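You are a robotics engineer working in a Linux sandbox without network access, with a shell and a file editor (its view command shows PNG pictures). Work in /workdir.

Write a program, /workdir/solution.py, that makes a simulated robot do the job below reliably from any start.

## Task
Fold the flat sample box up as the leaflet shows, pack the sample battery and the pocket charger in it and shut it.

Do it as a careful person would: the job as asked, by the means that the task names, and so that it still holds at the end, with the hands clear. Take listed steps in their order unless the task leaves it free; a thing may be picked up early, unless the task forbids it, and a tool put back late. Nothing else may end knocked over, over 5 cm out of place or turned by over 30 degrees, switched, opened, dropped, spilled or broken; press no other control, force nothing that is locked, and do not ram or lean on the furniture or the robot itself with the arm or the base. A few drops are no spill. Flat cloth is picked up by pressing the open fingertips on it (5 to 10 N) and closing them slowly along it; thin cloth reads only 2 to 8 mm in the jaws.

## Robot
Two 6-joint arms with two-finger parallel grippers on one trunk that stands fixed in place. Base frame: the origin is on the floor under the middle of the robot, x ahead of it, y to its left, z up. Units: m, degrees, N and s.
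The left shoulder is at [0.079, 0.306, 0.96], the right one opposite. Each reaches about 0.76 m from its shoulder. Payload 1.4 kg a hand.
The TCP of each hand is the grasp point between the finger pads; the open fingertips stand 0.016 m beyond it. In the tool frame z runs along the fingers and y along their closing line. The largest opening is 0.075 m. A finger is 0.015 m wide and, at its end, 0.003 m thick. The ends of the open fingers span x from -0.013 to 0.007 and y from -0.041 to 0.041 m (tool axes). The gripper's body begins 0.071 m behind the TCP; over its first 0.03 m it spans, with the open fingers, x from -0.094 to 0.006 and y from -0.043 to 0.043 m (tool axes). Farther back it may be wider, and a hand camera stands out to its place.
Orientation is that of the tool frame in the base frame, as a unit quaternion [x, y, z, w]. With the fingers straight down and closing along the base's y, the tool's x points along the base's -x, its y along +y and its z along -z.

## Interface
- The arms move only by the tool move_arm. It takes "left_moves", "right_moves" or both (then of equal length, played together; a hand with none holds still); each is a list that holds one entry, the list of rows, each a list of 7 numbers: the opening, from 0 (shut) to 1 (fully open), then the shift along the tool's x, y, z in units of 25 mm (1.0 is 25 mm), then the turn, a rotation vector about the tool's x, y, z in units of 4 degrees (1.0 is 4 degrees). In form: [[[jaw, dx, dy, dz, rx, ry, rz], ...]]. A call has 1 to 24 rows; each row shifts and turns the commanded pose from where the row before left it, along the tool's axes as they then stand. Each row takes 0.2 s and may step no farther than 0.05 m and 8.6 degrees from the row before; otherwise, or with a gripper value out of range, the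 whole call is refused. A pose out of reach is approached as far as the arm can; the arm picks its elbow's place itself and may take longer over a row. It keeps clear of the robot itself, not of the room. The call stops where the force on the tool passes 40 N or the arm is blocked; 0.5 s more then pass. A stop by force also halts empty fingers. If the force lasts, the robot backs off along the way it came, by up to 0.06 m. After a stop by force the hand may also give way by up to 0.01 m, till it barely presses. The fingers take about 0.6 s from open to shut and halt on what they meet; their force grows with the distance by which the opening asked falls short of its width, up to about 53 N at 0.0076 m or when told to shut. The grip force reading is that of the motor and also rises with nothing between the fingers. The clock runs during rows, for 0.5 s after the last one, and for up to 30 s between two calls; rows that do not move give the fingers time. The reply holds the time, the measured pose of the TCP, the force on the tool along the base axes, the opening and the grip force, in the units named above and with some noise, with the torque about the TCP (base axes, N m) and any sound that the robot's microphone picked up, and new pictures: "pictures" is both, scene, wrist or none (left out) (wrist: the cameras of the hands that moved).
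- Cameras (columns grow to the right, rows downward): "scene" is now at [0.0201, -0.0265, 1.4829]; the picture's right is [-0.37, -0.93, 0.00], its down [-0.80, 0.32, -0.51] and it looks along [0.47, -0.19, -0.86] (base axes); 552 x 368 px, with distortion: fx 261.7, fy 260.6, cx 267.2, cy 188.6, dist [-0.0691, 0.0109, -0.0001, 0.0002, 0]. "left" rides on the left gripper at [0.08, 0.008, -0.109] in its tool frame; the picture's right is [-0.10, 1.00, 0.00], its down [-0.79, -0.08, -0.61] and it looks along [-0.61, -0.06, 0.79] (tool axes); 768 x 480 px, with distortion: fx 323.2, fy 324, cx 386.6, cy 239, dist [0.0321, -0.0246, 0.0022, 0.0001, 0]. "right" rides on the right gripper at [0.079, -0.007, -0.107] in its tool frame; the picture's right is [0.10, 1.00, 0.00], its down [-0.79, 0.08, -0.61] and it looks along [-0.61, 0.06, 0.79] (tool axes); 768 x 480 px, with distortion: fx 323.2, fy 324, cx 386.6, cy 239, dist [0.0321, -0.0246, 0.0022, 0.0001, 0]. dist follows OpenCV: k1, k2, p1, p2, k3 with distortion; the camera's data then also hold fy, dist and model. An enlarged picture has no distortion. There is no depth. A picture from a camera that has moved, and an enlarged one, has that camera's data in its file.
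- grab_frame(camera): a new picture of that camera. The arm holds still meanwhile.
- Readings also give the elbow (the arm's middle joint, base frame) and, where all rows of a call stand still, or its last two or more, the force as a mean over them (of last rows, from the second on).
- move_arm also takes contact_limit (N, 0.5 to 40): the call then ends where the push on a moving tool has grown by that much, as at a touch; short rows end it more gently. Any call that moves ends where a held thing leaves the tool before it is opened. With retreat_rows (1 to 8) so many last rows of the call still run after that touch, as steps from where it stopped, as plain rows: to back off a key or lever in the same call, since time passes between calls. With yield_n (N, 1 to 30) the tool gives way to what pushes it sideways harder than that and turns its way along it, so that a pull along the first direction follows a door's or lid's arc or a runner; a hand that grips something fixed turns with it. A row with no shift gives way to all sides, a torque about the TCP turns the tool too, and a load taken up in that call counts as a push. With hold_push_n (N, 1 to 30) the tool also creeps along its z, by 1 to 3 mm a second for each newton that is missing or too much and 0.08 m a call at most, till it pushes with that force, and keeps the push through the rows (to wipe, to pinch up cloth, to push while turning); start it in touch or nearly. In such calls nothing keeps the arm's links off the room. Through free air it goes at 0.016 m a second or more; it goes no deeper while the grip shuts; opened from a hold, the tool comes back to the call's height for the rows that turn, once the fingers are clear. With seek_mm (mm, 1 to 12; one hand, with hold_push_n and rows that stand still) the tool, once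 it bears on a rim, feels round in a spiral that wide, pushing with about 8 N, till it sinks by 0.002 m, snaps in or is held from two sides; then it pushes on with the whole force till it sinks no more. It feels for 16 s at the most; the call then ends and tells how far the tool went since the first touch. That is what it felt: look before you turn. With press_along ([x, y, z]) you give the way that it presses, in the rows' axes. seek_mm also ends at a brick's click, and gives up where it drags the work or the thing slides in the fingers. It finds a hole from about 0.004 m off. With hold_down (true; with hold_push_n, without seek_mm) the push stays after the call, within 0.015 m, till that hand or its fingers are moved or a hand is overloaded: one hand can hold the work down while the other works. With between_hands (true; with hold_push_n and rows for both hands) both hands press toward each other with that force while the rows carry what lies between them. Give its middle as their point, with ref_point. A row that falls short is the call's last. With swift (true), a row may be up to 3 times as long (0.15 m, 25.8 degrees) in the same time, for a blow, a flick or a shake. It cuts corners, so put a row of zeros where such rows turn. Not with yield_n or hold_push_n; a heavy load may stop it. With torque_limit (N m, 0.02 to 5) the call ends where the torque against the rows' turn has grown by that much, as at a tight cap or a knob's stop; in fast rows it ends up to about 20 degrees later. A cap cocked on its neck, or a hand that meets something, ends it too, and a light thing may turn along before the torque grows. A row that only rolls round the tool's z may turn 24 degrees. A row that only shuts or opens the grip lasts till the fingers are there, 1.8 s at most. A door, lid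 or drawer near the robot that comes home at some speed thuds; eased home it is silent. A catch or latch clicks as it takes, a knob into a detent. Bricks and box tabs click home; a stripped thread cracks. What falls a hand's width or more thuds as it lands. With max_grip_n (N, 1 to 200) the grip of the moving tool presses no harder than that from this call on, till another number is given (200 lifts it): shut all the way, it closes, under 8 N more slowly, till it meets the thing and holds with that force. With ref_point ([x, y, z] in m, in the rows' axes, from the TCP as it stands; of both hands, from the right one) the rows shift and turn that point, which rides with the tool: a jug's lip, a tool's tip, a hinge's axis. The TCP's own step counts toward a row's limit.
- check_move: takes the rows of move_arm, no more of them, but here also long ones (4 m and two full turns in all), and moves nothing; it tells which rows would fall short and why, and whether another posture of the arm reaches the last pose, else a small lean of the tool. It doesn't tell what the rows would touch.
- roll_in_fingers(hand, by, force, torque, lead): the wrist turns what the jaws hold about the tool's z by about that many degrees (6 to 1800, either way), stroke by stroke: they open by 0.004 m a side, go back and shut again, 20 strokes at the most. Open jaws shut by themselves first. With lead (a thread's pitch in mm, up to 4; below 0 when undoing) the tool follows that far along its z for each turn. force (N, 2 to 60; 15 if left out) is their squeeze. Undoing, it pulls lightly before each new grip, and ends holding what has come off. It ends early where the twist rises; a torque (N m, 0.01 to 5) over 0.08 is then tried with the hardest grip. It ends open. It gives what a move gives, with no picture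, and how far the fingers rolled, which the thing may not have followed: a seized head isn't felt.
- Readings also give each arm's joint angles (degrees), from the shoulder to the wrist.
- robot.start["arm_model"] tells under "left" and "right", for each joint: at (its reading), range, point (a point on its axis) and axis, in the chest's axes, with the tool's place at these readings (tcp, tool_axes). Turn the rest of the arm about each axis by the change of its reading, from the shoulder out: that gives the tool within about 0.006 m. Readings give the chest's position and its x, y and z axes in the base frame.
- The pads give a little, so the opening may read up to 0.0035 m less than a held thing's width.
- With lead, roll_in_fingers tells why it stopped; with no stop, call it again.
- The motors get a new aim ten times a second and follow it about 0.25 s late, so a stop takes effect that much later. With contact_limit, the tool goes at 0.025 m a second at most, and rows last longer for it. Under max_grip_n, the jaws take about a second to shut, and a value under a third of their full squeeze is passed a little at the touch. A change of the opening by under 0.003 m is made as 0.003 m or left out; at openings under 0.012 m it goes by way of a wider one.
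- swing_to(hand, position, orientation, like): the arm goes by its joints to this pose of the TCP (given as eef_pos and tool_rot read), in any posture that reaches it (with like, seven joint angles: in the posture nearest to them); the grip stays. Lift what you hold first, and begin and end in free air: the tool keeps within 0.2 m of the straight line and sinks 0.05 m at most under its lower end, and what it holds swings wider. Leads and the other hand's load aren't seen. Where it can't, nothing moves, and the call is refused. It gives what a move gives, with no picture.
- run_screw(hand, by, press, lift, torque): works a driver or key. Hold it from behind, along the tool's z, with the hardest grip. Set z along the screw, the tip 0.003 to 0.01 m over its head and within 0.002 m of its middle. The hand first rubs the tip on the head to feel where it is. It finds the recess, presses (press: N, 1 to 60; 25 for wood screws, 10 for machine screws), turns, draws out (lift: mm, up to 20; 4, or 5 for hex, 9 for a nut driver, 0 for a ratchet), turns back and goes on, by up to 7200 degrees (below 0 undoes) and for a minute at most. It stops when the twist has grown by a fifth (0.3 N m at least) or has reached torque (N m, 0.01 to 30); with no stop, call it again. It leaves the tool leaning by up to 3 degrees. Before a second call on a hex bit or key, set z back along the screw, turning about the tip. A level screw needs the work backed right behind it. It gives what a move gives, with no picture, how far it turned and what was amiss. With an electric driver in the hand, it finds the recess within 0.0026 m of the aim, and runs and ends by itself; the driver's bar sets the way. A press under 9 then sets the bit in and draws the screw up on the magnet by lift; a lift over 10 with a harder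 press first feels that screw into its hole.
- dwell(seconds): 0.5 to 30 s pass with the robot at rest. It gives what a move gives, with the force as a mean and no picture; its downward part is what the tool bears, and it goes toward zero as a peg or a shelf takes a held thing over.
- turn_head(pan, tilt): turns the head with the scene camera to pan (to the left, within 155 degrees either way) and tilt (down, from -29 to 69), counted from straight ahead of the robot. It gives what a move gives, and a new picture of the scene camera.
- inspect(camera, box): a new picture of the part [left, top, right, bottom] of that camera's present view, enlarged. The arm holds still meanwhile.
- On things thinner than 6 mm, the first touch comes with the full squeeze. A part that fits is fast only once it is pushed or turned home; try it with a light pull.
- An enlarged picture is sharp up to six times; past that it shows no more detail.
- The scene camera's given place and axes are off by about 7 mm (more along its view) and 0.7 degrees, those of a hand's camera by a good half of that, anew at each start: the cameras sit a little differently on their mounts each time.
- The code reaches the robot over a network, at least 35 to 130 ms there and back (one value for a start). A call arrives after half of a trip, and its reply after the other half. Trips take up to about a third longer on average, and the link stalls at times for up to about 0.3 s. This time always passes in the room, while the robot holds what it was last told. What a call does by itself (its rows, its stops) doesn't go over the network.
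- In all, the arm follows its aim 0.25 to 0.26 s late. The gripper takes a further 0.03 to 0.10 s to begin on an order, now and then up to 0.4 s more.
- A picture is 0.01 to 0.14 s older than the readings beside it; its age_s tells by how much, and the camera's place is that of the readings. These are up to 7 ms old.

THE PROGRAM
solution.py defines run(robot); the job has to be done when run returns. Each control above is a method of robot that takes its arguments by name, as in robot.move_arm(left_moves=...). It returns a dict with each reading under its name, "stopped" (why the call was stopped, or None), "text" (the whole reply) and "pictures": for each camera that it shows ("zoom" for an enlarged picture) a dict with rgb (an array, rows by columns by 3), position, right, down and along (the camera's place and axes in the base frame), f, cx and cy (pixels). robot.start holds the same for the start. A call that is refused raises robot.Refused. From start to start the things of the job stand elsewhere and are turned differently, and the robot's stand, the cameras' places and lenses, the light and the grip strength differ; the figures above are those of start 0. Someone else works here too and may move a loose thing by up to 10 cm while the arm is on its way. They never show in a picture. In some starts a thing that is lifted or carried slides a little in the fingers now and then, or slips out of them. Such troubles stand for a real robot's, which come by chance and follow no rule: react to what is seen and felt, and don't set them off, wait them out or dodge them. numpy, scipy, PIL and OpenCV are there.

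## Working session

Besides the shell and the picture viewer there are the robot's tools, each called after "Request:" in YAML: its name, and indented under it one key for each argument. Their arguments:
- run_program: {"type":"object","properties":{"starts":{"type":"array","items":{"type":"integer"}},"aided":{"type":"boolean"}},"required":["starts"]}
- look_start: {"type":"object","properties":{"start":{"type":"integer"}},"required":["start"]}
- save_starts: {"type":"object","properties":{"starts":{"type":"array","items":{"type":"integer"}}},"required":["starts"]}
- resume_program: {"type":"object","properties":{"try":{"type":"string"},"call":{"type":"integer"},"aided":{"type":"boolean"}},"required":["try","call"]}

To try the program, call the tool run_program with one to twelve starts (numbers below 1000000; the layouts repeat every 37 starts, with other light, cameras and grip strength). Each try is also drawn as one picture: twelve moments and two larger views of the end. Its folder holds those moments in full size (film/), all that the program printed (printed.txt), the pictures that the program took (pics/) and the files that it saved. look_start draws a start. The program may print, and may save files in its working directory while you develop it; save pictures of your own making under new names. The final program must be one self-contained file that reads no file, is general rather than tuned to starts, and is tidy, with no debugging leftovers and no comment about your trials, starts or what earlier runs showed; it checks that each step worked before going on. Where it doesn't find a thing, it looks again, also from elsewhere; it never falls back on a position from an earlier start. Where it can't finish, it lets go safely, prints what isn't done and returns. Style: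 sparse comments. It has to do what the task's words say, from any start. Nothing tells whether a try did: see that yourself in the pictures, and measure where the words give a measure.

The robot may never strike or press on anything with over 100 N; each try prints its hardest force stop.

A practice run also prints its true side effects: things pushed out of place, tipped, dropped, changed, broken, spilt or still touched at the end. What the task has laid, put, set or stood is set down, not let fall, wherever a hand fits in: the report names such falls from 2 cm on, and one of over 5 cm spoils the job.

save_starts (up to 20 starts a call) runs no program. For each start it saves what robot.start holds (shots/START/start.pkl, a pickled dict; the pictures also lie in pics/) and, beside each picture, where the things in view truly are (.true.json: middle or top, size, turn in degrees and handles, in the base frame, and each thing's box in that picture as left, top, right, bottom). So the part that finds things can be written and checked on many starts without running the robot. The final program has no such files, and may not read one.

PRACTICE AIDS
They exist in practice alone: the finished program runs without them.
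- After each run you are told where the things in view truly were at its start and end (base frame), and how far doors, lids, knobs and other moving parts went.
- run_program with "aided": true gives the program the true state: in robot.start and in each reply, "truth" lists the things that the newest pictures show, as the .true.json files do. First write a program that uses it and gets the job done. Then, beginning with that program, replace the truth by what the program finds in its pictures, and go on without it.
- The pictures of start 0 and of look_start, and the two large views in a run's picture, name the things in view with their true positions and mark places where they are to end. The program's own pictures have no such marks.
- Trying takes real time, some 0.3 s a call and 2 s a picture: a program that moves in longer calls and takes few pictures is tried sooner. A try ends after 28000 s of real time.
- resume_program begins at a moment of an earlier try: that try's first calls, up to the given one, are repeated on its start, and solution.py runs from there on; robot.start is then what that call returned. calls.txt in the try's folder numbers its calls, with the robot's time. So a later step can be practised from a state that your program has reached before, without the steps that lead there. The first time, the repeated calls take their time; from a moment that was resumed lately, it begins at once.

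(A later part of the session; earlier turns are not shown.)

```bash
cd /workdir; cat src/d_sight.py src/e_cell.py
```

```text
APEX = vec(0.0059, 0, 0.0144)  # where the fingertips' outline peaks in a hand camera's picture


class Picture:
    def __init__(self, data, arms):
        flip = arms[0].flip
        self.rgb, self.position = data['rgb'], data['position'] * flip
        self.axes = (np.array([data[key] for key in ('right', 'down', 'along')]) * flip).T
        self.f, self.centre = vec(data['f'], data.get('fy', data['f'])), vec(data['cx'], data['cy'])
        self.dist = np.array(data.get('dist', [0] * 5), float)
        self.size = np.array(self.rgb.shape[1::-1])
        self.clear = np.ones(self.rgb.shape[:2], np.uint8)
        for arm in arms:
            self.hide(arm.outline())

    def hide(self, balls):
        for (x, y, z), radius in zip((balls[:, :3] - self.position) @ self.axes, balls[:, 3]):
            if z > radius + 0.04 and np.hypot(x, y) < 2.5 * z:
                radius = (radius + min(0.016, 0.08 * z)) * np.linalg.norm([x, y, z]) / z ** 2
                centre = self.centre + self.f * vec(x, y) / z
                cv2.circle(self.clear, centre.astype(int).tolist(), int(radius * self.f[0]), 0, -1)

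    def moved(self, shift, turn):
        picture = copy.copy(self)
        picture.position, picture.axes = self.position + shift, turn @ self.axes
        return picture

    def project(self, points):
        local = (points - self.position) @ self.axes
        x, y = np.moveaxis(local[..., :2] / np.maximum(local[..., 2:], 1e-3), -1, 0)
        k1, k2, p1, p2, _ = self.dist
        r = np.minimum(x * x + y * y, 3)
        k = 1 + k1 * r + k2 * r * r
        return self.centre + self.f * np.stack([x * k + 2 * p1 * x * y + p2 * (r + 2 * x * x),
                                                y * k + 2 * p2 * x * y + p1 * (r + 2 * y * y)], -1)

    def ray(self, pixel):
        plain = cv2.undistortPoints(((pixel - self.centre) / self.f)[None, None], np.eye(3), self.dist)
        return self.axes @ np.r_[plain[0, 0], 1]

    def align(self, box, reaches):
        """Moves the camera till the flat blank's outline fits; also gives the fit's information."""
        rgb = self.rgb.astype(np.float32)
        white = np.median(rgb[rgb[..., 2] >= np.percentile(rgb[..., 2], 75)], 0)
        warmth = cv2.GaussianBlur(rgb[..., 0] / white[0] - rgb[..., 2] / white[2], (0, 0), 0.7)
        light = (rgb / white).mean(2)
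        rim, outward = box.put('floor', OUTLINE[0] + CARD * Z), OUTLINE[1] @ box.B.T
        picture = self
        for reach in reaches:
            pixels = picture.project(rim)
            inside = ((pixels > 4) & (pixels < self.size - 5)).all(1)
            if inside.sum() < 40:
                return None
            points, normals, pixels = rim[inside], outward[inside], pixels[inside]
            along = picture.project(points + 0.001 * cross(Z, normals)) - pixels
            across = along[:, ::-1] * [1, -1] / np.linalg.norm(along, axis=1)[:, None]
            out = picture.project(points + 0.001 * normals) - pixels
            across *= np.sign((across * out).sum(1))[:, None]
            scan = np.arange(-reach - 2, reach + 2.01, 0.5)
            profile = sample(warmth, pixels[:, None] + across[:, None] * scan[:, None])
            drop, scan = profile[:, :-4] - profile[:, 4:], scan[2:-2]
            peak = np.argmax(drop * (1 - 0.3 * np.abs(scan) / reach), 1).clip(1, len(scan) - 2)
            a, b, c = (drop[np.arange(len(peak)), peak + k] for k in (-1, 0, 1))
            found = scan[peak] + 0.25 * np.clip((a - c) / np.minimum(a - 2 * b + c, -1e-6), -2, 2)
            good = (b > 0.08) & (sample(light, pixels + across * (found + 7)[:, None]) > 0.45)
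            trust = good * np.where(((points - picture.position) * normals).sum(1) < 0, 0.3, 1)
            J = np.stack([((picture.moved(d[:3], expm(d[3:])).project(points) - pixels) * across)
                          .sum(1) / 1e-4 for d in np.eye(6) * 1e-4], 1)
            change, damping = np.zeros(6), np.diag([1, 1, 1, .04, .04, .04]) * (40 * reach) ** 2
            for _ in range(6):
                miss = found - J @ change
                weight = trust / (1 + (4 * miss / reach) ** 2) ** 2
                information = J.T @ (J * weight[:, None])
                change = np.linalg.solve(information + damping, J.T @ (weight * found))
            picture = picture.moved(change[:3], expm(change[3:]))
        fitting = (good & (np.abs(miss) < 1.5)).sum()
        return (picture, information) if fitting > max(60, 0.7 * good.sum()) else None

    def mount_error(self, arm):
        """How far the open fingertips show from where the camera's given place puts them."""
        light = cv2.GaussianBlur(self.rgb.max(2).astype(np.float32), (0, 0), 0.6)
        span, rays = arm.width + 0.003, []
        for sy in (-1, 1):
            u, v = self.project(arm.p + arm.R @ (APEX + sy * span / 2 * Y)).astype(int)
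            window = cv2.resize(light[v - 40:v + 50, u - 40:u + 40], None, fx=4, fy=4,
                                interpolation=cv2.INTER_CUBIC)
            dark, bright = np.percentile(window[-40:], 12), np.percentile(window[:120], 40)
            labels = cv2.connectedComponents(np.uint8(window < (dark + bright) / 2))[1]
            if bright < dark + 40 or not labels[-1].any():
                return None
            y, x = np.nonzero(labels == np.bincount(labels[-1])[1:].argmax() + 1)
            top = y < y.min() + 14
            if y.min() < 10 or not 100 < top.sum() < 450:
                return None
            ray = self.ray((vec(x[top].mean(), y[top].mean()) + 0.5) / 4 + (u - 40.5, v - 40.5))
            rays.append(ray @ arm.R / np.linalg.norm((ray @ arm.R)[::2]))
        apex = np.mean(rays, 0) * span / (rays[1][1] - rays[0][1])
        return (self.position - arm.p) @ arm.R + apex - APEX


def sample(image, pixels):
    return map_coordinates(image, [pixels[..., 1], pixels[..., 0]], order=1, mode='nearest')


def disc(radius):
    return cv2.getStructuringElement(cv2.MORPH_ELLIPSE, (2 * int(radius) + 1,) * 2)


def crowding(pixels, tx, ty, length, span=9):
    """How many edges fall together at each point; they have to share its evidence."""
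    pairs = cKDTree(pixels).query_pairs(span, output_type='ndarray')
    i, j = np.r_[pairs, pairs[:, ::-1]].T
    dx, dy = (pixels[j] - pixels[i]).T
    along, across = np.abs(dx * tx[i] + dy * ty[i]), dx * ty[i] - dy * tx[i]
    shares = length[j] * (1 - along / span) * np.exp(-(across / 3) ** 2)
    return np.maximum((length + np.bincount(i, shares, len(pixels))) / span, 1)


class TopView:
    """A picture redrawn as it falls on the table, in colours relative to the table's."""

    def __init__(self, picture, low, high, scale):
        self.eye, self.low, self.scale = picture.position, np.array(low), scale
        x, y = np.meshgrid(*(np.arange(a, b, scale) for a, b in zip(low, high)))
        self.grid = np.dstack([x, y])
        pixels = np.float32(picture.project(np.dstack([x, y, np.full_like(x, TABLE)])))
        rgb = np.float32(cv2.remap(picture.rgb, pixels, None, cv2.INTER_LINEAR))
        self.clear = cv2.remap(picture.clear, pixels, None, cv2.INTER_NEAREST) > 0
        shown = rgb[self.clear] if self.clear.any() else np.ones((1, 3))
        dim, bright = np.percentile(shown[:, 2], (60, 90))
        rgb /= np.maximum(np.median(shown[(shown[:, 2] >= dim) & (shown[:, 2] <= bright)], 0), 1)
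        self.light, self.blue = rgb.mean(2), rgb[..., 2] - rgb[..., 0] > 0.14
        self.warmth = (rgb[..., 0] - rgb[..., 2]) / (rgb[..., 0] + rgb[..., 2] + 0.1)
        self.card = self.evidence(np.clip((self.warmth - 0.115) / 0.05, -1, 1))
        self.card[cv2.dilate(np.uint8(self.blue), disc(0.003 / scale)) > 0] = 0
        smooth = cv2.GaussianBlur(np.log(self.light + 0.1), (0, 0), 0.9)
        gx, gy = (cv2.Sobel(smooth, cv2.CV_32F, *d) * self.clear / 8 for d in ((1, 0), (0, 1)))
        self.slopes = [cv2.GaussianBlur(g, (0, 0), 1.2) for g in (gx * gx, gx * gy, gy * gy)]

    def evidence(self, votes):
        return np.float32(np.where(self.clear, votes, 0))

    def pixels(self, points):
        rays = points - self.eye
        on_table = self.eye[:2] + rays[:, :2] * (TABLE - self.eye[2]) / np.minimum(rays[:, 2:], -0.01)
        return (on_table - self.low) / self.scale

    def silhouette(self, thing, shape=None, shift=0):
        mask = np.zeros(shape or self.light.shape, np.uint8)
        for solid in thing.solids():
            corners = np.int32((self.pixels(solid) + shift) * 16)
            cv2.fillConvexPoly(mask, cv2.convexHull(corners), 1, shift=4)
        return mask

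    def covered(self, things, margin):
        mask = sum(map(self.silhouette, things), np.zeros(self.light.shape, np.uint8))
        return cv2.dilate(mask, disc(margin / self.scale)) > 0

    def cover(self, thing, evidence):
        """The area of the thing's outline that looks like it, less what does not, in mm2."""
        mask = self.silhouette(thing)
        return cv2.mean(evidence, mask)[0] * cv2.countNonZero(mask) * (1e3 * self.scale) ** 2

    def agreement(self, thing, evidence):
        """From 1 down: how well the outline is filled, and how free the band round it is."""
        mask = self.silhouette(thing)
        band = cv2.dilate(mask, disc(0.012 / self.scale)) > cv2.dilate(mask, disc(0.003 / self.scale))
        inside, outside = evidence[mask > 0], evidence[band]
        return min(inside.sum() / (np.abs(inside).sum() + 0.02 * inside.size + 1),
                   -outside.sum() / (np.abs(outside).sum() + 1) + 0.2)

    def locate(self, thing, evidence, yaws, radius):
        """The thing at its best place in the whole view."""
        half, found = int(radius / self.scale), []
        shift = half - (thing.place[:2] - self.low) / self.scale
        for yaw in yaws:
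            mask = self.silhouette(thing.moved(vec(*thing.place[:2], yaw)), (2 * half + 1,) * 2, shift)
            kernel = np.float32(2 * mask) - cv2.dilate(mask, disc(0.016 / self.scale))
            fit = cv2.filter2D(evidence, -1, kernel, borderType=cv2.BORDER_CONSTANT)
            _, score, _, (u, v) = cv2.minMaxLoc(fit)
            found.append((score, *self.grid[v, u], yaw))
        return thing.moved(vec(*max(found)[1:]))

    def settle(self, thing, evidence):
        steps = np.diag([3 * self.scale, 3 * self.scale, 3])
        return thing.moved(climb(lambda x: self.cover(thing.moved(x), evidence), thing.place, steps)[0])

    def match(self, box):
        points, steps = box.visible_edges(self.eye)
        pixels = self.pixels(points)
        along = self.pixels(points + steps) - pixels
        length = np.linalg.norm(along, axis=1) + 1e-6
        (tx, ty), (xx, xy, yy) = along.T / length, (sample(g, pixels) for g in self.slopes)
        energy = np.maximum(ty * ty * xx - 2 * tx * ty * xy + tx * tx * yy, 0)
        weight = length * (xx + yy > 0) / crowding(pixels, tx, ty, length)
        edges = (energy / (energy + 0.02 ** 2) - 0.35) @ weight * 1e3 * self.scale
        sunk = max(0, TABLE - points[:, 2].min())
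        return self.cover(box, self.card) + 5 * edges - 2e5 * sunk

    def fit(self, box, loose, groups=()):
        """Refines the place and the loose creases, after trying all angles for each group."""
        for group in groups:
            scan = np.arange(0, 110, (4, 10, 15)[len(group) - 1])
            tried = [box.bent(group, *a) for a in itertools.product(scan, repeat=len(group))]
            tried = sorted(tried, key=lambda b: -self.cover(b, self.card))[:60]
            tried = sorted(tried, key=lambda b: -self.match(b))[:2 * len(group) - 1] + [box]
            box = max((self.refine(b, group, 2) for b in tried), key=self.match)
        return self.refine(box, sorted(loose), 4)

    def refine(self, box, names, rounds):
        def shaped(x):
            return box.moved(x[:3]).bent(names, *x[3:])

        def score(x):
            return self.match(shaped(x)) - 8 * np.abs(x - start)[3:].sum()

        start = np.r_[box.place, [box[name] for name in names]]
        steps = list(np.diag([0.003, 0.003, 1.5] + [6] * len(names)))
        steps += [steps[3 + k] - steps[3 + names.index(PANELS[name].parent)]
                  for k, name in enumerate(names)
                  if PANELS[name].parent in names and name in FRONT + BACK]
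        return shaped(climb(score, start, np.array(steps), rounds)[0])

    def looks_like(self, item):
        """Evidence for the item: its colour, and the label that this colour surrounds."""
        dark = (self.light < 0.6) & (self.warmth < 0.15) & ~self.blue
        mask = np.uint8((self.blue if item.blue else dark) & self.clear)
        for contour in cv2.findContours(mask, cv2.RETR_LIST, cv2.CHAIN_APPROX_SIMPLE)[0]:
            hull = cv2.convexHull(contour)
            if cv2.contourArea(hull) * self.scale ** 2 < 2 * item.size[0] * item.size[1]:
                cv2.fillConvexPoly(mask, hull, 1)
        return self.evidence(2.0 * mask - 1)


class Table:
    """The table's front edge, its free spots, and the leaflet as a wall of points."""

    def __init__(self, view, things):
        taken = view.covered(things, 0.02)
        self.edge = self.front_edge(view, view.clear & ~taken)
        x, y = view.grid[..., 0], view.grid[..., 1]
        printed = (view.slopes[0] + view.slopes[2] > 0.03 ** 2) & view.clear & ~taken
        printed = np.uint8(printed & (x > self.edge + 0.1) & (np.abs(y) < 0.42))
        for operation in (cv2.MORPH_CLOSE, cv2.MORPH_OPEN):
            printed = cv2.morphologyEx(printed, operation, disc(0.012 / view.scale))
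        feet = [view.grid[row, printed[row].argmax()] for row in np.flatnonzero(printed.any(1))[::4]]
        self.wall = np.array([(x + 0.45 * up, y, TABLE + up, 0.01) for x, y in feet if x < 0.8
                              for up in np.arange(0, 0.28, 0.025)] + [(1, 0, TABLE, 0)])
        bare = (view.light > 0.7) & (np.abs(view.warmth) < 0.07) & view.clear & (printed == 0)
        depth = cv2.distanceTransform(np.uint8((bare | taken) & (x > self.edge)), cv2.DIST_L2, 5)
        self.spots = view.grid[::3, ::3][depth[::3, ::3] * view.scale > 0.055]

    @staticmethod
    def front_edge(view, free):
        """The x of the farthest line across the view at which the light drops toward the robot."""
        light = np.where(free, np.log(view.light + 0.1), np.nan)
        drop = np.roll(light, -2, 1) - np.roll(light, 2, 1)
        xs = np.arange(0.17, 0.42, 0.002)
        x, slope, y = np.meshgrid(xs, np.linspace(-0.04, 0.04, 9), np.arange(-0.4, 0.4, 0.01),
                                  indexing='ij')
        drops = sample(drop, (np.stack([x + slope * y, y], -1) - view.low) / view.scale)
        score = (np.nansum(drops.clip(-0.1, 0.4), 2) / (np.isfinite(drops).sum(2) + 2)).max(1)
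        last = xs[score >= min(0.13, score.max())][-1]
        return xs[np.argmax(score * (xs > last - 0.02) * (xs <= last))]
WHOLE_TABLE = (0.1, -0.7), (0.9, 0.7)


class Cell(Rig):
    """The rig with its cameras, and what it knows of the box, the items and the table."""

    def __init__(self, robot):
        super().__init__(robot)
        self.box = self.table = self.pan = self.overview = None
        self.items = [Item('battery', (0.085, 0.05, 0.017), True, -0.034),
                      Item('charger', (0.068, 0.044, 0.018), False, 0.036)]
        self.head_error, self.pressed = (ZERO, np.eye(3)), False

    def placed_items(self, but=None):
        return [item.in_berth(self.box) if item.packed else item for item in self.items
                if item.place is not None and not (but and but.name == item.name)]

    def obstacles(self, but=None):
        if self.table is None:
            return super().obstacles()
        clouds = [thing.cloud() for thing in [self.box] + self.placed_items(but)]
        return np.concatenate(clouds + [self.table.wall])

    def face(self, pan):
        if pan != self.pan:
            reply = self.call('turn_head', pan=pan, tilt=60)
            self.pan, self.overview = pan, Picture(reply['pictures']['scene'], self.arms)

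    def head_picture(self, low, high):
        """An enlarged picture of that part of the table."""
        corners = self.overview.project(
            np.array([(x, y, TABLE) for x, y in itertools.product(*zip(low, high))]))
        size = self.overview.size
        half = size / 2 * np.clip((np.ptp(corners, axis=0) / size).max(), 0.17, 1)
        middle = np.clip((corners.min(0) + corners.max(0)) / 2, half, size - half)
        frame = np.r_[middle - half, middle + half].round().astype(int).tolist()
        reply = self.call('inspect', camera='scene', box=frame)
        picture = Picture(reply['pictures']['zoom'], self.arms)
        (shift, turn), axes = self.head_error, picture.axes
        return picture.moved(axes @ shift, axes @ turn @ axes.T)

    def hand_picture(self, arm):
        picture = Picture(self.call('grab_frame', camera=arm.name)['pictures'][arm.name], self.arms)
        if arm.jaw == 1 and (mount := picture.mount_error(arm)) is not None:
            arm.mounts += [mount] if np.abs(mount).max() < 0.015 else []
        tip, R = arm.real()
        turn, mount = R @ arm.R.T, np.median(arm.mounts or [ZERO], 0)
        position = tip - R @ (TIP + mount) + turn @ (picture.position - arm.p)
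        return picture.moved(position - picture.position, turn)

    def view(self, low, high, scale, arm=None):
        picture = self.hand_picture(arm) if arm else self.head_picture(low, high)
        return TopView(picture, low, high, scale)

    def lookouts(self):
        """Brings one camera after the other to bear on the table; None stands for the head's."""
        for pan in (0, 25, -25):
            self.face(pan)
            yield None
        for arm in self.arms:
            self.travel({arm: Pose(vec(0.33, 0.24 * arm.side, 0.99), tool(-20 * arm.side), 0)})
            yield arm
            self.park()

    def around_box(self):
        corners = self.box.put('floor', np.array(list(itertools.product((-0.17, 0.17), (-0.22, 0.33), [0]))))
        return corners.min(0)[:2] - [0, 0.02], corners.max(0)[:2] + [0.07, 0.02]

    def box_view(self):
        self.face(0)
        view = self.view(*self.around_box(), 0.001)
        view.card[view.covered(self.placed_items(), 0.012) & (view.card < 0)] = 0
        return view

    def feel_card(self, arm):
        if arm.width < 0.0009:
            raise Hitch('the card is not between the fingers')

    def see(self, *groups):
        """Measures the box anew; the creases in groups may have any angle by now."""
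        loose = {parent for group in groups for name in group for parent in lineage(name)}
        if self.clicks >= 2:
            self.box = self.box.bent(TRAY, 90, 81, 98, 90, 90, 90, 90)
            loose, groups = loose - set(TRAY), [group for group in groups if group[0] not in TRAY]
        elif FRONT in groups:
            loose |= set(TRAY)
        lookouts = self.lookouts()
        while True:
            view = self.box_view()
            box = view.fit(self.box, loose, groups)
            if view.agreement(box, view.card) > 0.78:
                roll = box['wall top'] + box['inner wall']
                top = min(0.6 * roll, 81)
                self.box = box.bent(FRONT[1:], top, roll - top)
                return
            if (arm := next(lookouts, False)) is False:
                raise Hitch('the box is not to be seen')
            view = self.view(*WHOLE_TABLE, 0.004, arm)
            yaws = self.box.place[2] + np.arange(-48, 49, 6)
            self.box = view.settle(view.locate(self.box, view.card, yaws, 0.34), view.card)
            self.park()

    def spot(self, item, arm=None, radius=0.1):
        """The item as a close look near its supposed place shows it, or None."""
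        view = self.view(item.place[:2] - radius, item.place[:2] + radius, 0.0015, arm)
        evidence = view.looks_like(item)
        item = view.settle(view.locate(item, evidence, range(0, 180, 10), 0.08), evidence)
        return item if view.agreement(item, evidence) > 0.65 else None

    def find(self, item):
        self.face(0)
        guess, item.place = item.moved(item.place), None
        if guess.place is not None and (found := self.spot(guess)):
            item.place = found.place
            return
        for arm in self.lookouts():
            view = self.view(*WHOLE_TABLE, 0.004, arm)
            evidence = view.looks_like(item)
            for _ in range(3):
                guess = view.locate(item.moved(vec(0.45, 0, 0)), evidence, range(0, 180, 15), 0.08)
                if found := self.spot(guess, arm):
                    item.place = found.place
                    return
                evidence[np.linalg.norm(view.grid - guess.place[:2], axis=2) < 0.06] = -1
        raise Hitch(f'the {item.name} is not to be seen')

    def survey(self):
        """Finds the blank, the items and the table. A lid lying to the right mirrors the world."""
        for arm in self.lookouts():
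            view = self.view(*WHOLE_TABLE, 0.004, arm)
            box = view.locate(Box((0.42, 0, 0)), view.card, range(-180, 180, 6), 0.34)
            self.box = view.settle(box, view.card)
            if view.agreement(self.box, view.card) > 0.7:
                break
        x, y, yaw = self.box.place
        if abs(yaw) > 90:
            self.left, self.right, self.pan = self.right, self.left, None
            self.box = Box((x, -y, wrap(180 - yaw)))
            for arm in self.arms:
                arm.mirror()
        self.park()
        self.head_error = ZERO, np.eye(3)
        self.see()
        picture = self.head_picture(*self.around_box())
        if fit := picture.align(self.box, (8, 5, 4, 3, 3, 3)):
            self.head_error = ((fit[0].position - picture.position) @ picture.axes,
                               picture.axes.T @ fit[0].axes)
        for item in self.items:
            self.find(item)
        self.face(0)
        self.table = Table(self.view(*WHOLE_TABLE, 0.004), [self.box] + self.items)

    def approach(self, goals):
        """Brings the hands up to the box, and checks that it still lies where it was seen."""
        self.travel(goals)
        view = self.box_view()
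        box = view.refine(self.box, [], 2)
        if (np.abs(box.place - self.box.place) > (0.008, 0.008, 4)).any():
            raise Hitch('the box has moved')

    def sight(self, arm, pose):
        """Learns the arm's error from its camera's picture of the flat blank."""
        self.approach({arm: pose})
        picture, (tip, R) = self.hand_picture(arm), arm.real()
        view = TopView(picture, *self.around_box(), 0.004)
        seen = view.settle(self.box, view.card)
        turn = self.box.B @ seen.B.T
        eye = self.box.at('floor', 0, 0) + turn @ (picture.position - seen.at('floor', 0, 0))
        if fit := picture.moved(eye - picture.position, turn).align(self.box, (30, 20, 12, 8, 5, 4, 3, 3)):
            turn = fit[0].axes @ picture.axes.T
            lever, J = turn @ (tip - picture.position), np.eye(6)
            J[:3, 3:] = cross(np.eye(3), lever).T
            noise = 0.16 * J @ np.linalg.inv(fit[1] + 1e-3 * np.eye(6)) @ J.T
            arm.learn(fit[0].position + lever, turn @ R, noise)

    def calibrate(self, count):
        spots = (((-0.05, 0.14, 0.08), -30, 0), ((-0.08, 0.04, 0.08), -75, 30),
                 ((0.06, 0.03, 0.06), -60, 15), ((-0.06, 0.09, 0.05), 0, 20),
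                 ((-0.02, 0.11, 0.05), -100, 15), ((-0.02, 0.08, 0.09), -45, 10))
        for arm in self.arms:
            for offset, azimuth, tilt in spots[arm.sightings:] + spots[:arm.sightings]:
                if arm.sightings < count:
                    tip = self.box.at('floor', 0, 0.04) + vec(*offset) * [1, arm.side, 1]
                    tip[0] = np.clip(tip[0], 0.3, min(0.46, self.table.wall[:, 0].min() - 0.11))
                    self.sight(arm, Pose(tip, tool(azimuth * arm.side, tilt), 1))
            self.park()


class Rehearsal:
    """Stands in for the cell, to tell the least room that an action leaves with the box elsewhere."""
    other = Rig.other

    def __init__(self, cell, place, action):
        self.left, self.right, self.table, self.clicks = cell.left, cell.right, cell.table, 0
        self.box, self.joints, self.jaws, self.bodies = cell.box.moved(place), {}, {}, {}
        self.swept = [self.box.cloud()]
        self.rooms = [gap(self.swept[0], self.table.wall) - 0.012, place[0] - self.table.edge - 0.05]
        action(self)
        self.least = min(self.rooms)

    def wait(self, _):
        pass

    feel_card = wait

    def approach(self, goals):
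        self.go({arm: [pose] for arm, pose in goals.items()})

    def go(self, ways, **_):
        for poses in itertools.zip_longest(*ways.values()):
            for arm, pose in zip(ways, poses):
                if pose:
                    self.take(arm, pose)
            if len(self.bodies) == 2:
                self.rooms.append(arms_gap(*self.bodies.values()) + 0.004)

    def track(self, ways):
        self.go(ways)
        return dict.fromkeys(ways, ZERO)

    def take(self, arm, pose):
        q, miss = arm.solve(pose.tip, pose.R, self.joints.get(arm))
        self.joints[arm], command = q, arm.loaded(q, pose)
        self.jaws[arm] = self.jaws.get(arm, 0) if pose.jaw is None else pose.jaw
        true, believed = self.bodies[arm] = arm.body(q, self.jaws[arm], command)
        self.swept.append(true[SOLID][true[SOLID, 2] - true[SOLID, 3] < TABLE + 0.03])
        self.rooms += [arm.slack(q, command) - miss, trunk_gap(believed) - 0.018,
                       gap(true[SOLID], self.table.wall)]
        x, _, z = pose.tip + pose.R @ pose.at - (self.table.edge, 0, TABLE)
        if pose.force[2] < -5:
            self.rooms.append(x + (0.03 if z > 0.02 else -0.004))
        elif pose.force[2] < 0 and z < 0.005:
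            self.rooms.append(abs(x + 0.004) - 0.014)
```

```bash
cd /workdir; cat src/f_folds.py
```

```text
PINCH = 0.005  # the opening that holds card firmly


class Hold:
    """A hand that keeps the box in place, by pressing on its floor or by gripping a side."""

    def __init__(self, cell, arm, panel, point, R, box=None):
        self.cell, self.arm, self.panel, box = cell, arm, panel, box or cell.box
        self.pose = Pose(box.at('floor', *point), box.B @ R, 0)

    def make_room(self, work, shapes):
        """Varies the pose to keep clear of the other hand's work and of the box in these shapes."""
        if isinstance(self.cell, Rehearsal):
            return
        arm, other, B, start = self.arm, self.cell.other(self.arm), self.cell.box.B, self.pose
        bodies = [other.body(q, jaw, command) for q, command, jaw in self.cell.legs(other, work)]
        bodies = [np.concatenate(balls) for balls in zip(*bodies)]
        names = [name for name in PANELS if name not in ('floor', self.panel)]
        obstacles = np.concatenate([box.cloud(names) for box in shapes] + [self.cell.table.wall])
        seed = arm.solve(start.tip, start.R)[0]

        def varied(x):
            return Pose(start.tip + B[:, :2] @ x[:2] / 100, expm(B @ x[2:] / 8) @ start.R, 0, -10 * Z)

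        def score(x):
            pose = varied(x)
            q, miss = arm.solve(pose.tip, pose.R, seed)
            command = arm.loaded(q, pose)
            space = room(arm.body(q, 0, command), bodies, obstacles)
            return min(space, 0.015, arm.slack(q, command)) - miss - 0.0004 * x @ x

        freedom = np.eye(5) if self.panel == 'floor' else np.eye(5)[1:3]
        self.pose = varied(climb(score, np.zeros(5), freedom, 2)[0]).but()

    def hover(self):
        if self.panel == 'floor':
            return self.pose.but(0.03 * Z)
        return self.pose.but(0.035 * (Z - 0.5 * self.pose.R[:, 2]), 0.5)

    def pressed(self, press, pull=ZERO):
        return self.pose.but(force=pull - press * Z)

    def land(self, press):
        pose = self.pose
        if self.panel == 'floor':
            way = [pose.but(0.02 * Z), pose.but(0.01 * Z), pose, pose]
        else:
            way = [pose.but(jaw=0.5), pose.but(jaw=0.2), pose.but(jaw=0.2), pose, pose, pose]
        self.cell.go({self.arm: way + [self.pressed(press / 3), self.pressed(press)]})

    def leave(self):
        opened = self.pose.but(jaw=0 if self.panel == 'floor' else 0.5)
        self.cell.go({self.arm: [self.pose, self.pose, opened, opened, self.hover()]})


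def side_hold(cell, sx, box=None):
    return Hold(cell, cell.right, part('side', sx), (0.0865 * sx, -0.021, 0.04), tool(90, 43), box)


def floor_hold(cell, x, y, R):
    return Hold(cell, cell.left, 'floor', (x, y, CARD), R)


class Lever:
    """The pad of an open hand's outer finger, which wedges up the free edge of a flat panel."""

    def __init__(self, box, outward, azimuth, rim):
        self.u, self.B, self.azimuth, self.rim = box.B @ outward, box.B, azimuth, rim
        self.along = box.B @ rot(Z, azimuth) @ X

    def pad(self, point, force=ZERO, corner=-1, rock=-2, yaw=9, ramp=6, jaw=1):
        u = self.u
        R = rot(cross(u, Z), -ramp) @ rot(cross(u, self.along), yaw) @ self.B @ tool(self.azimuth, rock)
        return Pose(point, R, jaw, force, vec(0.0075 * corner, jaw * OPENING / 2 * np.sign(u @ R[:, 1]), 0))

    def under(self, angle, depth, force=ZERO, jaw=1, rock=30):
        point = self.rim(angle) - depth * (Z + 0.15 * self.u) - 0.013 * self.along
        return self.pad(point, force, 1, rock, -6, min(12, 4 + angle / 5), jaw)

    def wedge(self, push, lift, angles):
        """One corner of the pad lifts the edge by friction, then the other rolls in under it."""
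        u, rim = self.u, self.rim
        out, force = rim(0) + 0.008 * u, lift * Z - push * u
        landing = [self.pad(out + 0.03 * Z, rock=10), self.pad(out + 0.012 * Z, rock=2), self.pad(out),
                   self.pad(out, -3 * Z), self.pad(out, -3 * Z), self.pad(rim(0), -3 * u - 2 * Z)]
        return landing + [self.pad(rim(0), -push * u - Z)] * 2, [
            self.pad(rim(angles[0]), force, rock=0), self.pad(rim(angles[1]), force, rock=25),
            self.pad(rim(angles[2]), force, rock=25, yaw=-9)]

    def lift(self, cell, arm, hold, press, push, lift, angles, way, shapes, height):
        """Gets under the edge, which is at that height, and takes it along way: (angle, pose)."""
        landing, rolling = self.wedge(push, lift, angles)
        if height > TABLE + 0.022:
            start = min(range(90), key=lambda angle: abs(self.rim(angle)[2] - height))
            ready = self.under(start, 0.014).but(0.014 * self.u)
            landing, rolling = [ready.but(0.035 * Z), ready], []
            way = [(angle, pose) for angle, pose in way if angle > start] or way[-1:]
        way = rolling + [pose for _, pose in way]
        hold.make_room(landing + way, shapes)
        cell.approach({hold.arm: hold.hover(), arm: landing[0]})
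        hold.land(press)
        pulls = [hold.pressed(press, self.u * (-0.6 * pose.force @ self.u)) for pose in landing + way]
        cell.go({arm: landing[1:], hold.arm: pulls[1:len(landing)]})
        cell.go({arm: way, hold.arm: pulls[len(landing):]}, step=0.012, turn=5)


def side_holder(cell, sx):
    if sx > 0:
        return floor_hold(cell, -0.058, -0.004, tool(0, 28, 90))
    return floor_hold(cell, 0.002, 0.032, tool(-115, 27, -82))


def lift_side(cell, sx):
    box, arm, side, hold = cell.box, cell.right, part('side', sx), side_holder(cell, sx)
    lever = Lever(box, X * sx, 90, lambda a: box.bent(side, a).at(side, 0.1445 * sx, -0.025, -CARD))

    def push(angle, share=1):
        (s, c), u = sincos(angle), lever.u
        force = -6 * u + max(-1, 3.5 - angle / 12) * Z if angle < 50 else 3.2 * (c * Z * 0.5 - s * u)
        return lever.under(angle, min(0.009, 0.005 + angle / 12e3), force * share,
                           1 if angle < 70 else 0.4, min(35, 22 + angle / 4))

    way = [(angle, push(angle)) for angle in (25, 42, 58, 74, 88, 100, 110, 116)]
    lever.lift(cell, arm, hold, 15, 7, 3, (5, 10, 12), way,
               [box.bent(side, 116)], lever.rim(box[side])[2])
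    cell.wait(3)
    free = push(72, 0)
    cell.go({arm: [push(104, 0), push(88, 0), free, free.but(0.05 * Z)], hold.arm: [hold.pressed(12)]})
    hold.leave()


def set_side(cell, sx):
    """Bends a side far past upright, so that it stands nearly upright by itself."""
    box, arm, side, hold = cell.box, cell.right, part('side', sx), side_holder(cell, sx)
    u = box.B[:, 0] * sx

    def push(angle, force=0):
        bent = box.bent(side, angle)
        outward, _, normal = bent.axes(side)
        R = rot(cross(u, Z), -np.interp(angle, (90, 130), (15, 5))) @ box.B @ tool(90, 35)
        return Pose(bent.at(side, 0.1265 * sx, -0.03, -CARD), R, 0,
                    force * (normal - 0.2 * sx * outward * (angle > 100)),
                    vec(0.0075, -0.003 * np.sign(u @ R[:, 1]), 0))

    ready = push(60).but(u * max(0.008, 0.058 * sincos(box[side])[1] - 0.01))
    way = [push(*step) for step in ((70, 3), (90, 3), (105, 3), (120, 4), (130, 5), (140, 6), (148, 6), (152, 6))]
    hold.make_room([ready] + way, [box.bent(side, 138)])
    cell.approach({hold.arm: hold.hover(), arm: ready.but(0.04 * Z)})
    hold.land(12)
    cell.go({arm: [ready] + way, hold.arm: [hold.pressed(12, 2 * u)]}, step=0.012)
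    cell.wait(12)
    free = push(70)
    cell.go({arm: [push(angle) for angle in range(140, 65, -15)] + [free, free.but(0.05 * Z)],
             hold.arm: [hold.pressed(12)]}, step=0.015)
    hold.leave()


def crease(cell, arm, hold, take, away, bend, ease, shapes):
    """Grips a panel by its faces, bends it well past its goal, lets it set, and eases it back."""
    leave = ease[-1].but(-0.045 * ease[-1].R[:, 2])
    hold.make_room([take.but(away), take] + bend + [leave], shapes)
    cell.approach({hold.arm: hold.hover(), arm: take.but(away)})
    hold.land(9)
    cell.go({arm: [take] + [bend[0].but(jaw=0.25)] * 2 + [bend[0]] * 4})
    cell.feel_card(arm)
    cell.go({arm: bend}, step=0.015)
    cell.wait(10)
    cell.go({arm: ease + ease[-1:] + [leave]})
    hold.leave()


def eased(grip, goal):
    steps = ((goal, 0.1), (135, 0.1), (120, 0.2), (105, 0.2), (92, 0.3), (90, 0.4))
    return [grip(angle).but(jaw=jaw) for angle, jaw in steps]


def fold_ear(cell, end, sx):
    box, side, ear = cell.box, part('side', sx), part('front ear' if end < 0 else 'back ear', sx)
    if end > 0:
        arm, hold, upright, lean = cell.left, side_hold(cell, -sx), 90, 4 if sx > 0 else -14
    elif sx > 0:
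        arm, hold, upright, lean = cell.right, floor_hold(cell, -0.016, 0.049, tool(-74, 42, 21)), 87, 0
    else:
        arm, hold, upright, lean = cell.right, floor_hold(cell, 0.012, 0.05, tool(-92, 41, -58)), 87, 0

    def grip(angle, wall=upright):
        bent = box.bent((side, ear), wall, angle)
        up, away, _ = box.bent((side, ear), upright, max(angle, first)).axes(ear) * sx
        return Pose(bent.at(ear, 0.1235 * sx, 0.108 * end), tool_axes(away * end, -up) @ rot(Y, lean), PINCH)

    first = max(box[ear], 25 if end > 0 > sx else 12)
    bend = [grip(angle) for angle in np.linspace(first, 152, 11)]
    ease = eased(grip, 152) + [grip(90, box[side]).but(jaw=0.4)]
    take = grip(box[ear], box[side]).but(jaw=0.5)
    crease(cell, arm, hold, take, -0.035 * take.R[:, 2], bend, ease, [box.bent(ear, 90), box.bent(ear, 150)])


def lift_front(cell):
    box, arm, hold = cell.box, cell.right, floor_hold(cell, 0, 0.025, tool(-90, 46, -65))

    def rim(angle):
        give = min(11, angle / 2)
        return box.bent(FRONT, angle, give, give).at('inner wall', 0.015, -0.1892, -CARD)

    def push(angle):
        force = sincos(angle + 15)[1] * Z - 2.5 * lever.u
        return lever.under(angle, min(0.014, 0.005 + angle / 5e3), force, 1 if angle < 45 else 0.5)

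    lever = Lever(box, -Y, 0, rim)
    way = [(angle, push(angle)) for angle in (15, 25, 35, 50, 65, 78, 84)]
    lever.lift(cell, arm, hold, 12, 4.5, 1.5, (2, 4, 5), way, [box.bent(FRONT, 90, 10, 10)],
               box.at('inner wall', 0, -0.1892)[2])
    cell.wait(5)
    ease = [lever.under(angle, 0.012, jaw=0.5) for angle in (75, 60, 45, 35)]
    cell.go({arm: ease + [ease[-1].but(0.06 * Z)], hold.arm: [hold.pressed(12)]}, step=0.015)
    hold.leave()


def roll_front(cell):
    """Rolls the inner wall in over the ears, and presses its tabs home."""
    box, arm = cell.box, cell.right
    hold = Hold(cell, cell.left, 'far side', (0.086, 0.03, 0.034), tool(-90, 36))
    front, rolled = box['front wall'], box['wall top'] + box['inner wall']

    def push(wall, roll, force=0, inward=0, span=None, lean=0):
        """One finger on the inner wall; the other a span away, or else beside the near side."""
        roll = max(roll, rolled)
        top, reach = min(90, 0.78 * roll), np.interp(roll, (108, 150), (0.032, 0.04))
        bent = box.bent(FRONT, wall, top, roll - top)
        point = bent.at('inner wall', -0.046, -0.1316 - reach, -0.003)
        if span is None:
            here = box.local(point)
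            outside = vec(-0.109, here[1] - 0.005, max(0.045, here[2] - 0.04))
            span = here - outside - inward * (vec(-0.085, -0.041, 0.045) - outside)
        y, width = unit(span), np.linalg.norm(span)
        down = unit(y * y[2] - Z)
        return Pose(point, box.B @ tool_axes(cross(y, down), down) @ rot(Y, -lean),
                    min(1, width / OPENING), bent.axes('inner wall')[2] * force + box.B[:, 0] * inward,
                    vec(0.005 * y[0], width / 2, 0))

    def at_wall(x, z, jaw=0, rock=0, press=0):
        return Pose(box.at('floor', x, -0.062, z), box.B @ rot(X, rock) @ tool(0, 15), jaw, -press * Z)

    def pinch(jaw=0, rock=0, press=0):
        return at_wall(-0.046, 0.02, jaw, rock, press)

    def press(x, force):
        return [at_wall(x, z, 0, 0, share * force) for z, share in (
            (0.08, 0), (0.08, 0), (0.068, 0), (0.06, 0), (0.06, 0.25), (0.06, 0.6), (0.06, 0.6),
            (0.06, 1), (0.06, 1), (0.06, 1), (0.06, 0), (0.08, 0))]

    ready = push(front - 5, 0)
    capture = [ready.but(-0.03 * box.bent(FRONT[0], front - 5).axes('inner wall')[2]), ready,
               push(max(front, 65), 10, 1.5), push(88, 20, 3), push(88, 40, 4), push(88, 55, 4.5)]
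    # The hand's other finger brings the near side upright before the wall wraps its ear.
    capture += [push(88, 60, 4.5, inward) for inward in (0, 0.33, 0.66, 1, 1, 1)]
    capture += [push(90, *angle_force, 1) for angle_force in ((70, 5.5), (82, 6), (95, 6.5), (108, 6.5))]
    capture += [push(90, 108, 6.5, 0, vec(*span) / 1e3, lean) for *span, lean in (
        (62, 16, 6, 0), (68, 28, -12, 0), (48, 56, -12, 8), (0, 75, 0, 15))]
    roll = [push(90, angle, 5, 0, width * Y, 15) for angle, width in ((128, 0.075), (150, 0.068), (165, 0.045))]
    # Rocking the pinch lifts the tabs over the floor, and rocking it back sinks them in their slots.
    seat = [pinch()] * 8 + [pinch(0, 10)] * 8 + [pinch(0, -17, 8)] * 4 + [pinch(0.4, -17, 8)] * 3
    seat += [at_wall(-0.046, 0.03, 0.4), at_wall(-0.046, 0.08, 0.4)]
    if front > 78 and front + rolled > 245:
        capture, roll = [at_wall(-0.046, 0.08, 0.6)], [pinch(0.6)]
    hold.make_room(capture + roll + seat[::3] + press(-0.02, 20)[::4], [box.bent(FRONT, 90, 50, 15)])
    cell.approach({hold.arm: hold.hover(), arm: capture[0]})
    hold.land(9)
    cell.go({arm: capture, hold.arm: [hold.pressed(9, -2 * box.B[:, 1])]}, step=0.012, turn=5)
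    cell.wait(5)
    cell.go({arm: roll + seat, hold.arm: [hold.pressed(9)]}, step=0.012, turn=5)
    for x, force in ((-0.02, 20), (-0.045, 22), (-0.01, 26)):
        if cell.clicks < 2:
            cell.go({arm: press(x, force)}, step=0.012)
    hold.leave()


def lift_lid(cell):
    """Raises the flap's edge far enough for a finger to pass under it."""
    box, arm, hold = cell.box, cell.left, side_hold(cell, -1)

    def rim(angle):
        give = min(0.6 * angle, 22)
        return box.bent(BACK, angle, give, give / 3).at('flap', 0.015, 0.2978, -CARD)

    def push(angle):
        force = sincos(angle + 15)[1] * Z - 2 * lever.u
        return lever.under(angle, min(0.014, 0.005 + angle / 3e3), force)

    lever = Lever(box, Y, 0, rim)
    way = [(angle, push(angle)) for angle in (11, 19, 27, 34)]
    lever.lift(cell, arm, hold, 10, 4.5, 1.5, (1.5, 3.1, 3.8), way, [box], box.at('flap', 0, 0.2978)[2])
    cell.wait(8)
    ease = [lever.under(angle, 0.012).but(0.01 * lever.u) for angle in (27, 19, 8)]
    cell.go({arm: ease + [ease[-1].but(0.02 * lever.u + 0.05 * Z)], hold.arm: [hold.pressed(10)]}, step=0.015)
    hold.leave()


def flap_grip(box, rock, pitch=0):
    point = box.at('flap', 0, 0.272)
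    point[2] = max(point[2], TABLE + 0.022)
    across, outward, _ = box.bent('flap', max(box['flap'], pitch - box['back wall'] - box['lid'])).axes('flap')
    return Pose(point, tool_axes(-across, -outward) @ rot(Y, -rock), PINCH)


def fold_back(cell):
    box = cell.box

    def grip(back, lid):
        return flap_grip(box.bent(BACK, back, lid, 0), 20, 30)

    take = flap_grip(box, 20, 30).but(jaw=0.55)
    way = [angles for angles in ((20, 14), (35, 10), (50, 8), (65, 6), (80, 5), (91, 4))
           if angles[0] > box['back wall']]
    bend = [take.but(jaw=PINCH)] + [pose.but(force=-1.5 * pose.R[:, 2]) for pose in itertools.starmap(grip, way)]
    ease = [grip(back, 5) for back in (78, 66, 54)] + [grip(50, 5).but(jaw=0.5)]
    crease(cell, cell.left, side_hold(cell, -1), take, 0.04 * box.axes('flap')[1], bend, ease, [box])


def fold_wing(cell, sx):
    box, wing = cell.box, part('wing', sx)
    first, goal, lean = max(box[wing], 12 if sx > 0 else 25), 154, 9

    def grip(angle):
        back = np.interp(angle, (first, first + 40), (box['back wall'], max(box['back wall'], 50)))
        raised = box.bent('back wall', back)
        outward, along, normal = raised.bent(wing, max(angle, first)).axes(wing)
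        R = rot(cross(outward * sx, -along), lean) @ tool_axes(-outward * sx, -along)
        return Pose(raised.bent(wing, angle).at(wing, 0.118 * sx, 0.208), R, PINCH)

    take = grip(box[wing]).but(jaw=0.6)
    bend = [grip(angle) for angle in np.linspace(first, goal, 10)]
    crease(cell, cell.left, side_hold(cell, -1), take, 0.045 * box.axes(wing)[1], bend,
           eased(grip, goal), [box])


def fold_flap(cell):
    box = cell.box

    def grip(angle):
        back = min(box['back wall'], 134 - box['lid'] - angle)
        return flap_grip(box.bent(('back wall', 'flap'), back, angle), 30)

    take = grip(box['flap']).but(jaw=0.6)
    bend = [grip(angle) for angle in np.linspace(box['flap'], 106, 9)]
    ease = [grip(90), grip(75), grip(62), grip(62).but(jaw=0.5)]
    crease(cell, cell.left, side_hold(cell, -1), take, 0.04 * box.axes('flap')[1], bend, ease, [box])


def tuck_flap(cell):
    """The left hand swings the lid over and backs the box up; the right one tucks the flap in."""
    box, left, right = cell.box, cell.left, cell.right
    B, ahead = box.B, box.B[:, 1]
    back, lid, flap = (box[name] for name in BACK)

    def swing(back, lid, forward=0, down=0, jaw=1):
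        """One finger on the lid; the other comes to lie behind the back wall."""
        point = box.bent(BACK, back, lid).at('lid', 0, 0.1744, -0.003)
        tilt = min(75, 178 - back - np.degrees(np.arcsin(sincos(lid)[0] * 0.05 / 0.078)))
        return Pose(point, B @ rot(X, -tilt) @ tool(0, 5), jaw, -forward * ahead - down * Z,
                    -(0.0015 + jaw * OPENING / 2) * Y)

    def backstop(force=0):
        return Pose(box.at('floor', 0, 0.069, 0.036), B @ rot(X, -75) @ tool(0, 5), 1,
                    -force * ahead, vec(0, 0.039, 0))

    def steady(force=0):
        return Pose(box.at('floor', 0, -0.07, 0.04), B @ rot(X, 62) @ tool(0, 15), 0, ahead * force)

    def corner(lid, flap, force=0, down=0):
        """One finger on the lid and one on the flap."""
        bent = box.bent(BACK, 90, lid, flap)
        point = bent.at('flap', 0, 0.2805, -0.002)
        span = bent.at('lid', 0, 0.222, -0.003) - point
        width, y = np.linalg.norm(span), unit(span)
        z = unit(y * y[2] - Z)
        return Pose(point, tool_axes(cross(y, z), z) @ rot(Y, -15), width / OPENING,
                    bent.axes('flap')[2] * force - down * Z, vec(0.004, -width / 2, 0))

    def both(pairs):
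        return dict(zip((left, right), map(list, zip(*pairs))))

    touch, bent = swing(back, lid, jaw=0), min(max(lid + 10, 34), 50)
    cell.approach({left: touch.but(0.065 * ahead), right: steady().but(-0.025 * ahead)})
    cell.go(both([(touch, steady()), (swing(max(back, 50), lid + 3, 1, -0.5, 0), steady(0.5)),
                  (swing(max(back, 68), bent - 3, 1.8), steady(1)),
                  (swing(88, bent, 2.5, 0.5), steady(1.5))]), step=0.012, turn=5)
    extra = cell.track(both([(swing(90, angle, 2.5, down), steady(2))
                             for angle, down in ((46, 2.5), (54, 3.5), (54, 3.5), (54, 3.5))]))
    cell.wait(4)
    above = corner(54, flap).but(0.04 * Z)
    cell.go({left: [swing(90, 54, 0.5, 3.8 - extra[left][2])],
             right: [steady(), steady().but(-0.05 * ahead), above.but(-0.09 * ahead, 0), above,
                     corner(54, flap)]})
    cell.go(both([(backstop(0.5), corner(55, flap, 0, 1.2))]))
    cell.track(both([(backstop(0.5 + 0.8 * force), corner(lid, angle, force, 1))
                     for lid, angle, force in ((56, 82, 1.8), (58, 100, 3.2), (59, 112, 3.8), (60, 113, 3.8),
                                               (65, 113, 3.8), (72, 111, 3.8))]))
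    cell.go(both([(backstop(0.5 + push[2]), corner(*push)) for push in (
        (73, 95, 1, 3), (73, 65, 0, 3.5), (78, 45, 0, 4), (83, 35, 0, 4))]), turn=5)
    cell.go({left: [backstop(), backstop().but(0.03 * Z + 0.05 * ahead)]})
    cell.wait(8)
    cell.go({right: [corner(83, 35), corner(83, 35).but(0.05 * Z)]})


def press_lid(cell):
    """One finger presses on the lid; the other meets the wall's top, which stops it level."""
    level = Pose(cell.box.at('floor', 0, -0.051, 0.0595), cell.box.B @ tool(0, 15), 0.3)
    cell.approach({cell.right: level.but(0.06 * Z)})
    way = [level.but(0.012 * Z), level] + [level.but(force=-press * Z) for press in (5, 12, 12)]
    cell.go({cell.right: way}, step=0.012)
    cell.wait(8)
    cell.pressed = True
    cell.go({cell.right: [level, level.but(0.05 * Z)]}, step=0.012)
```

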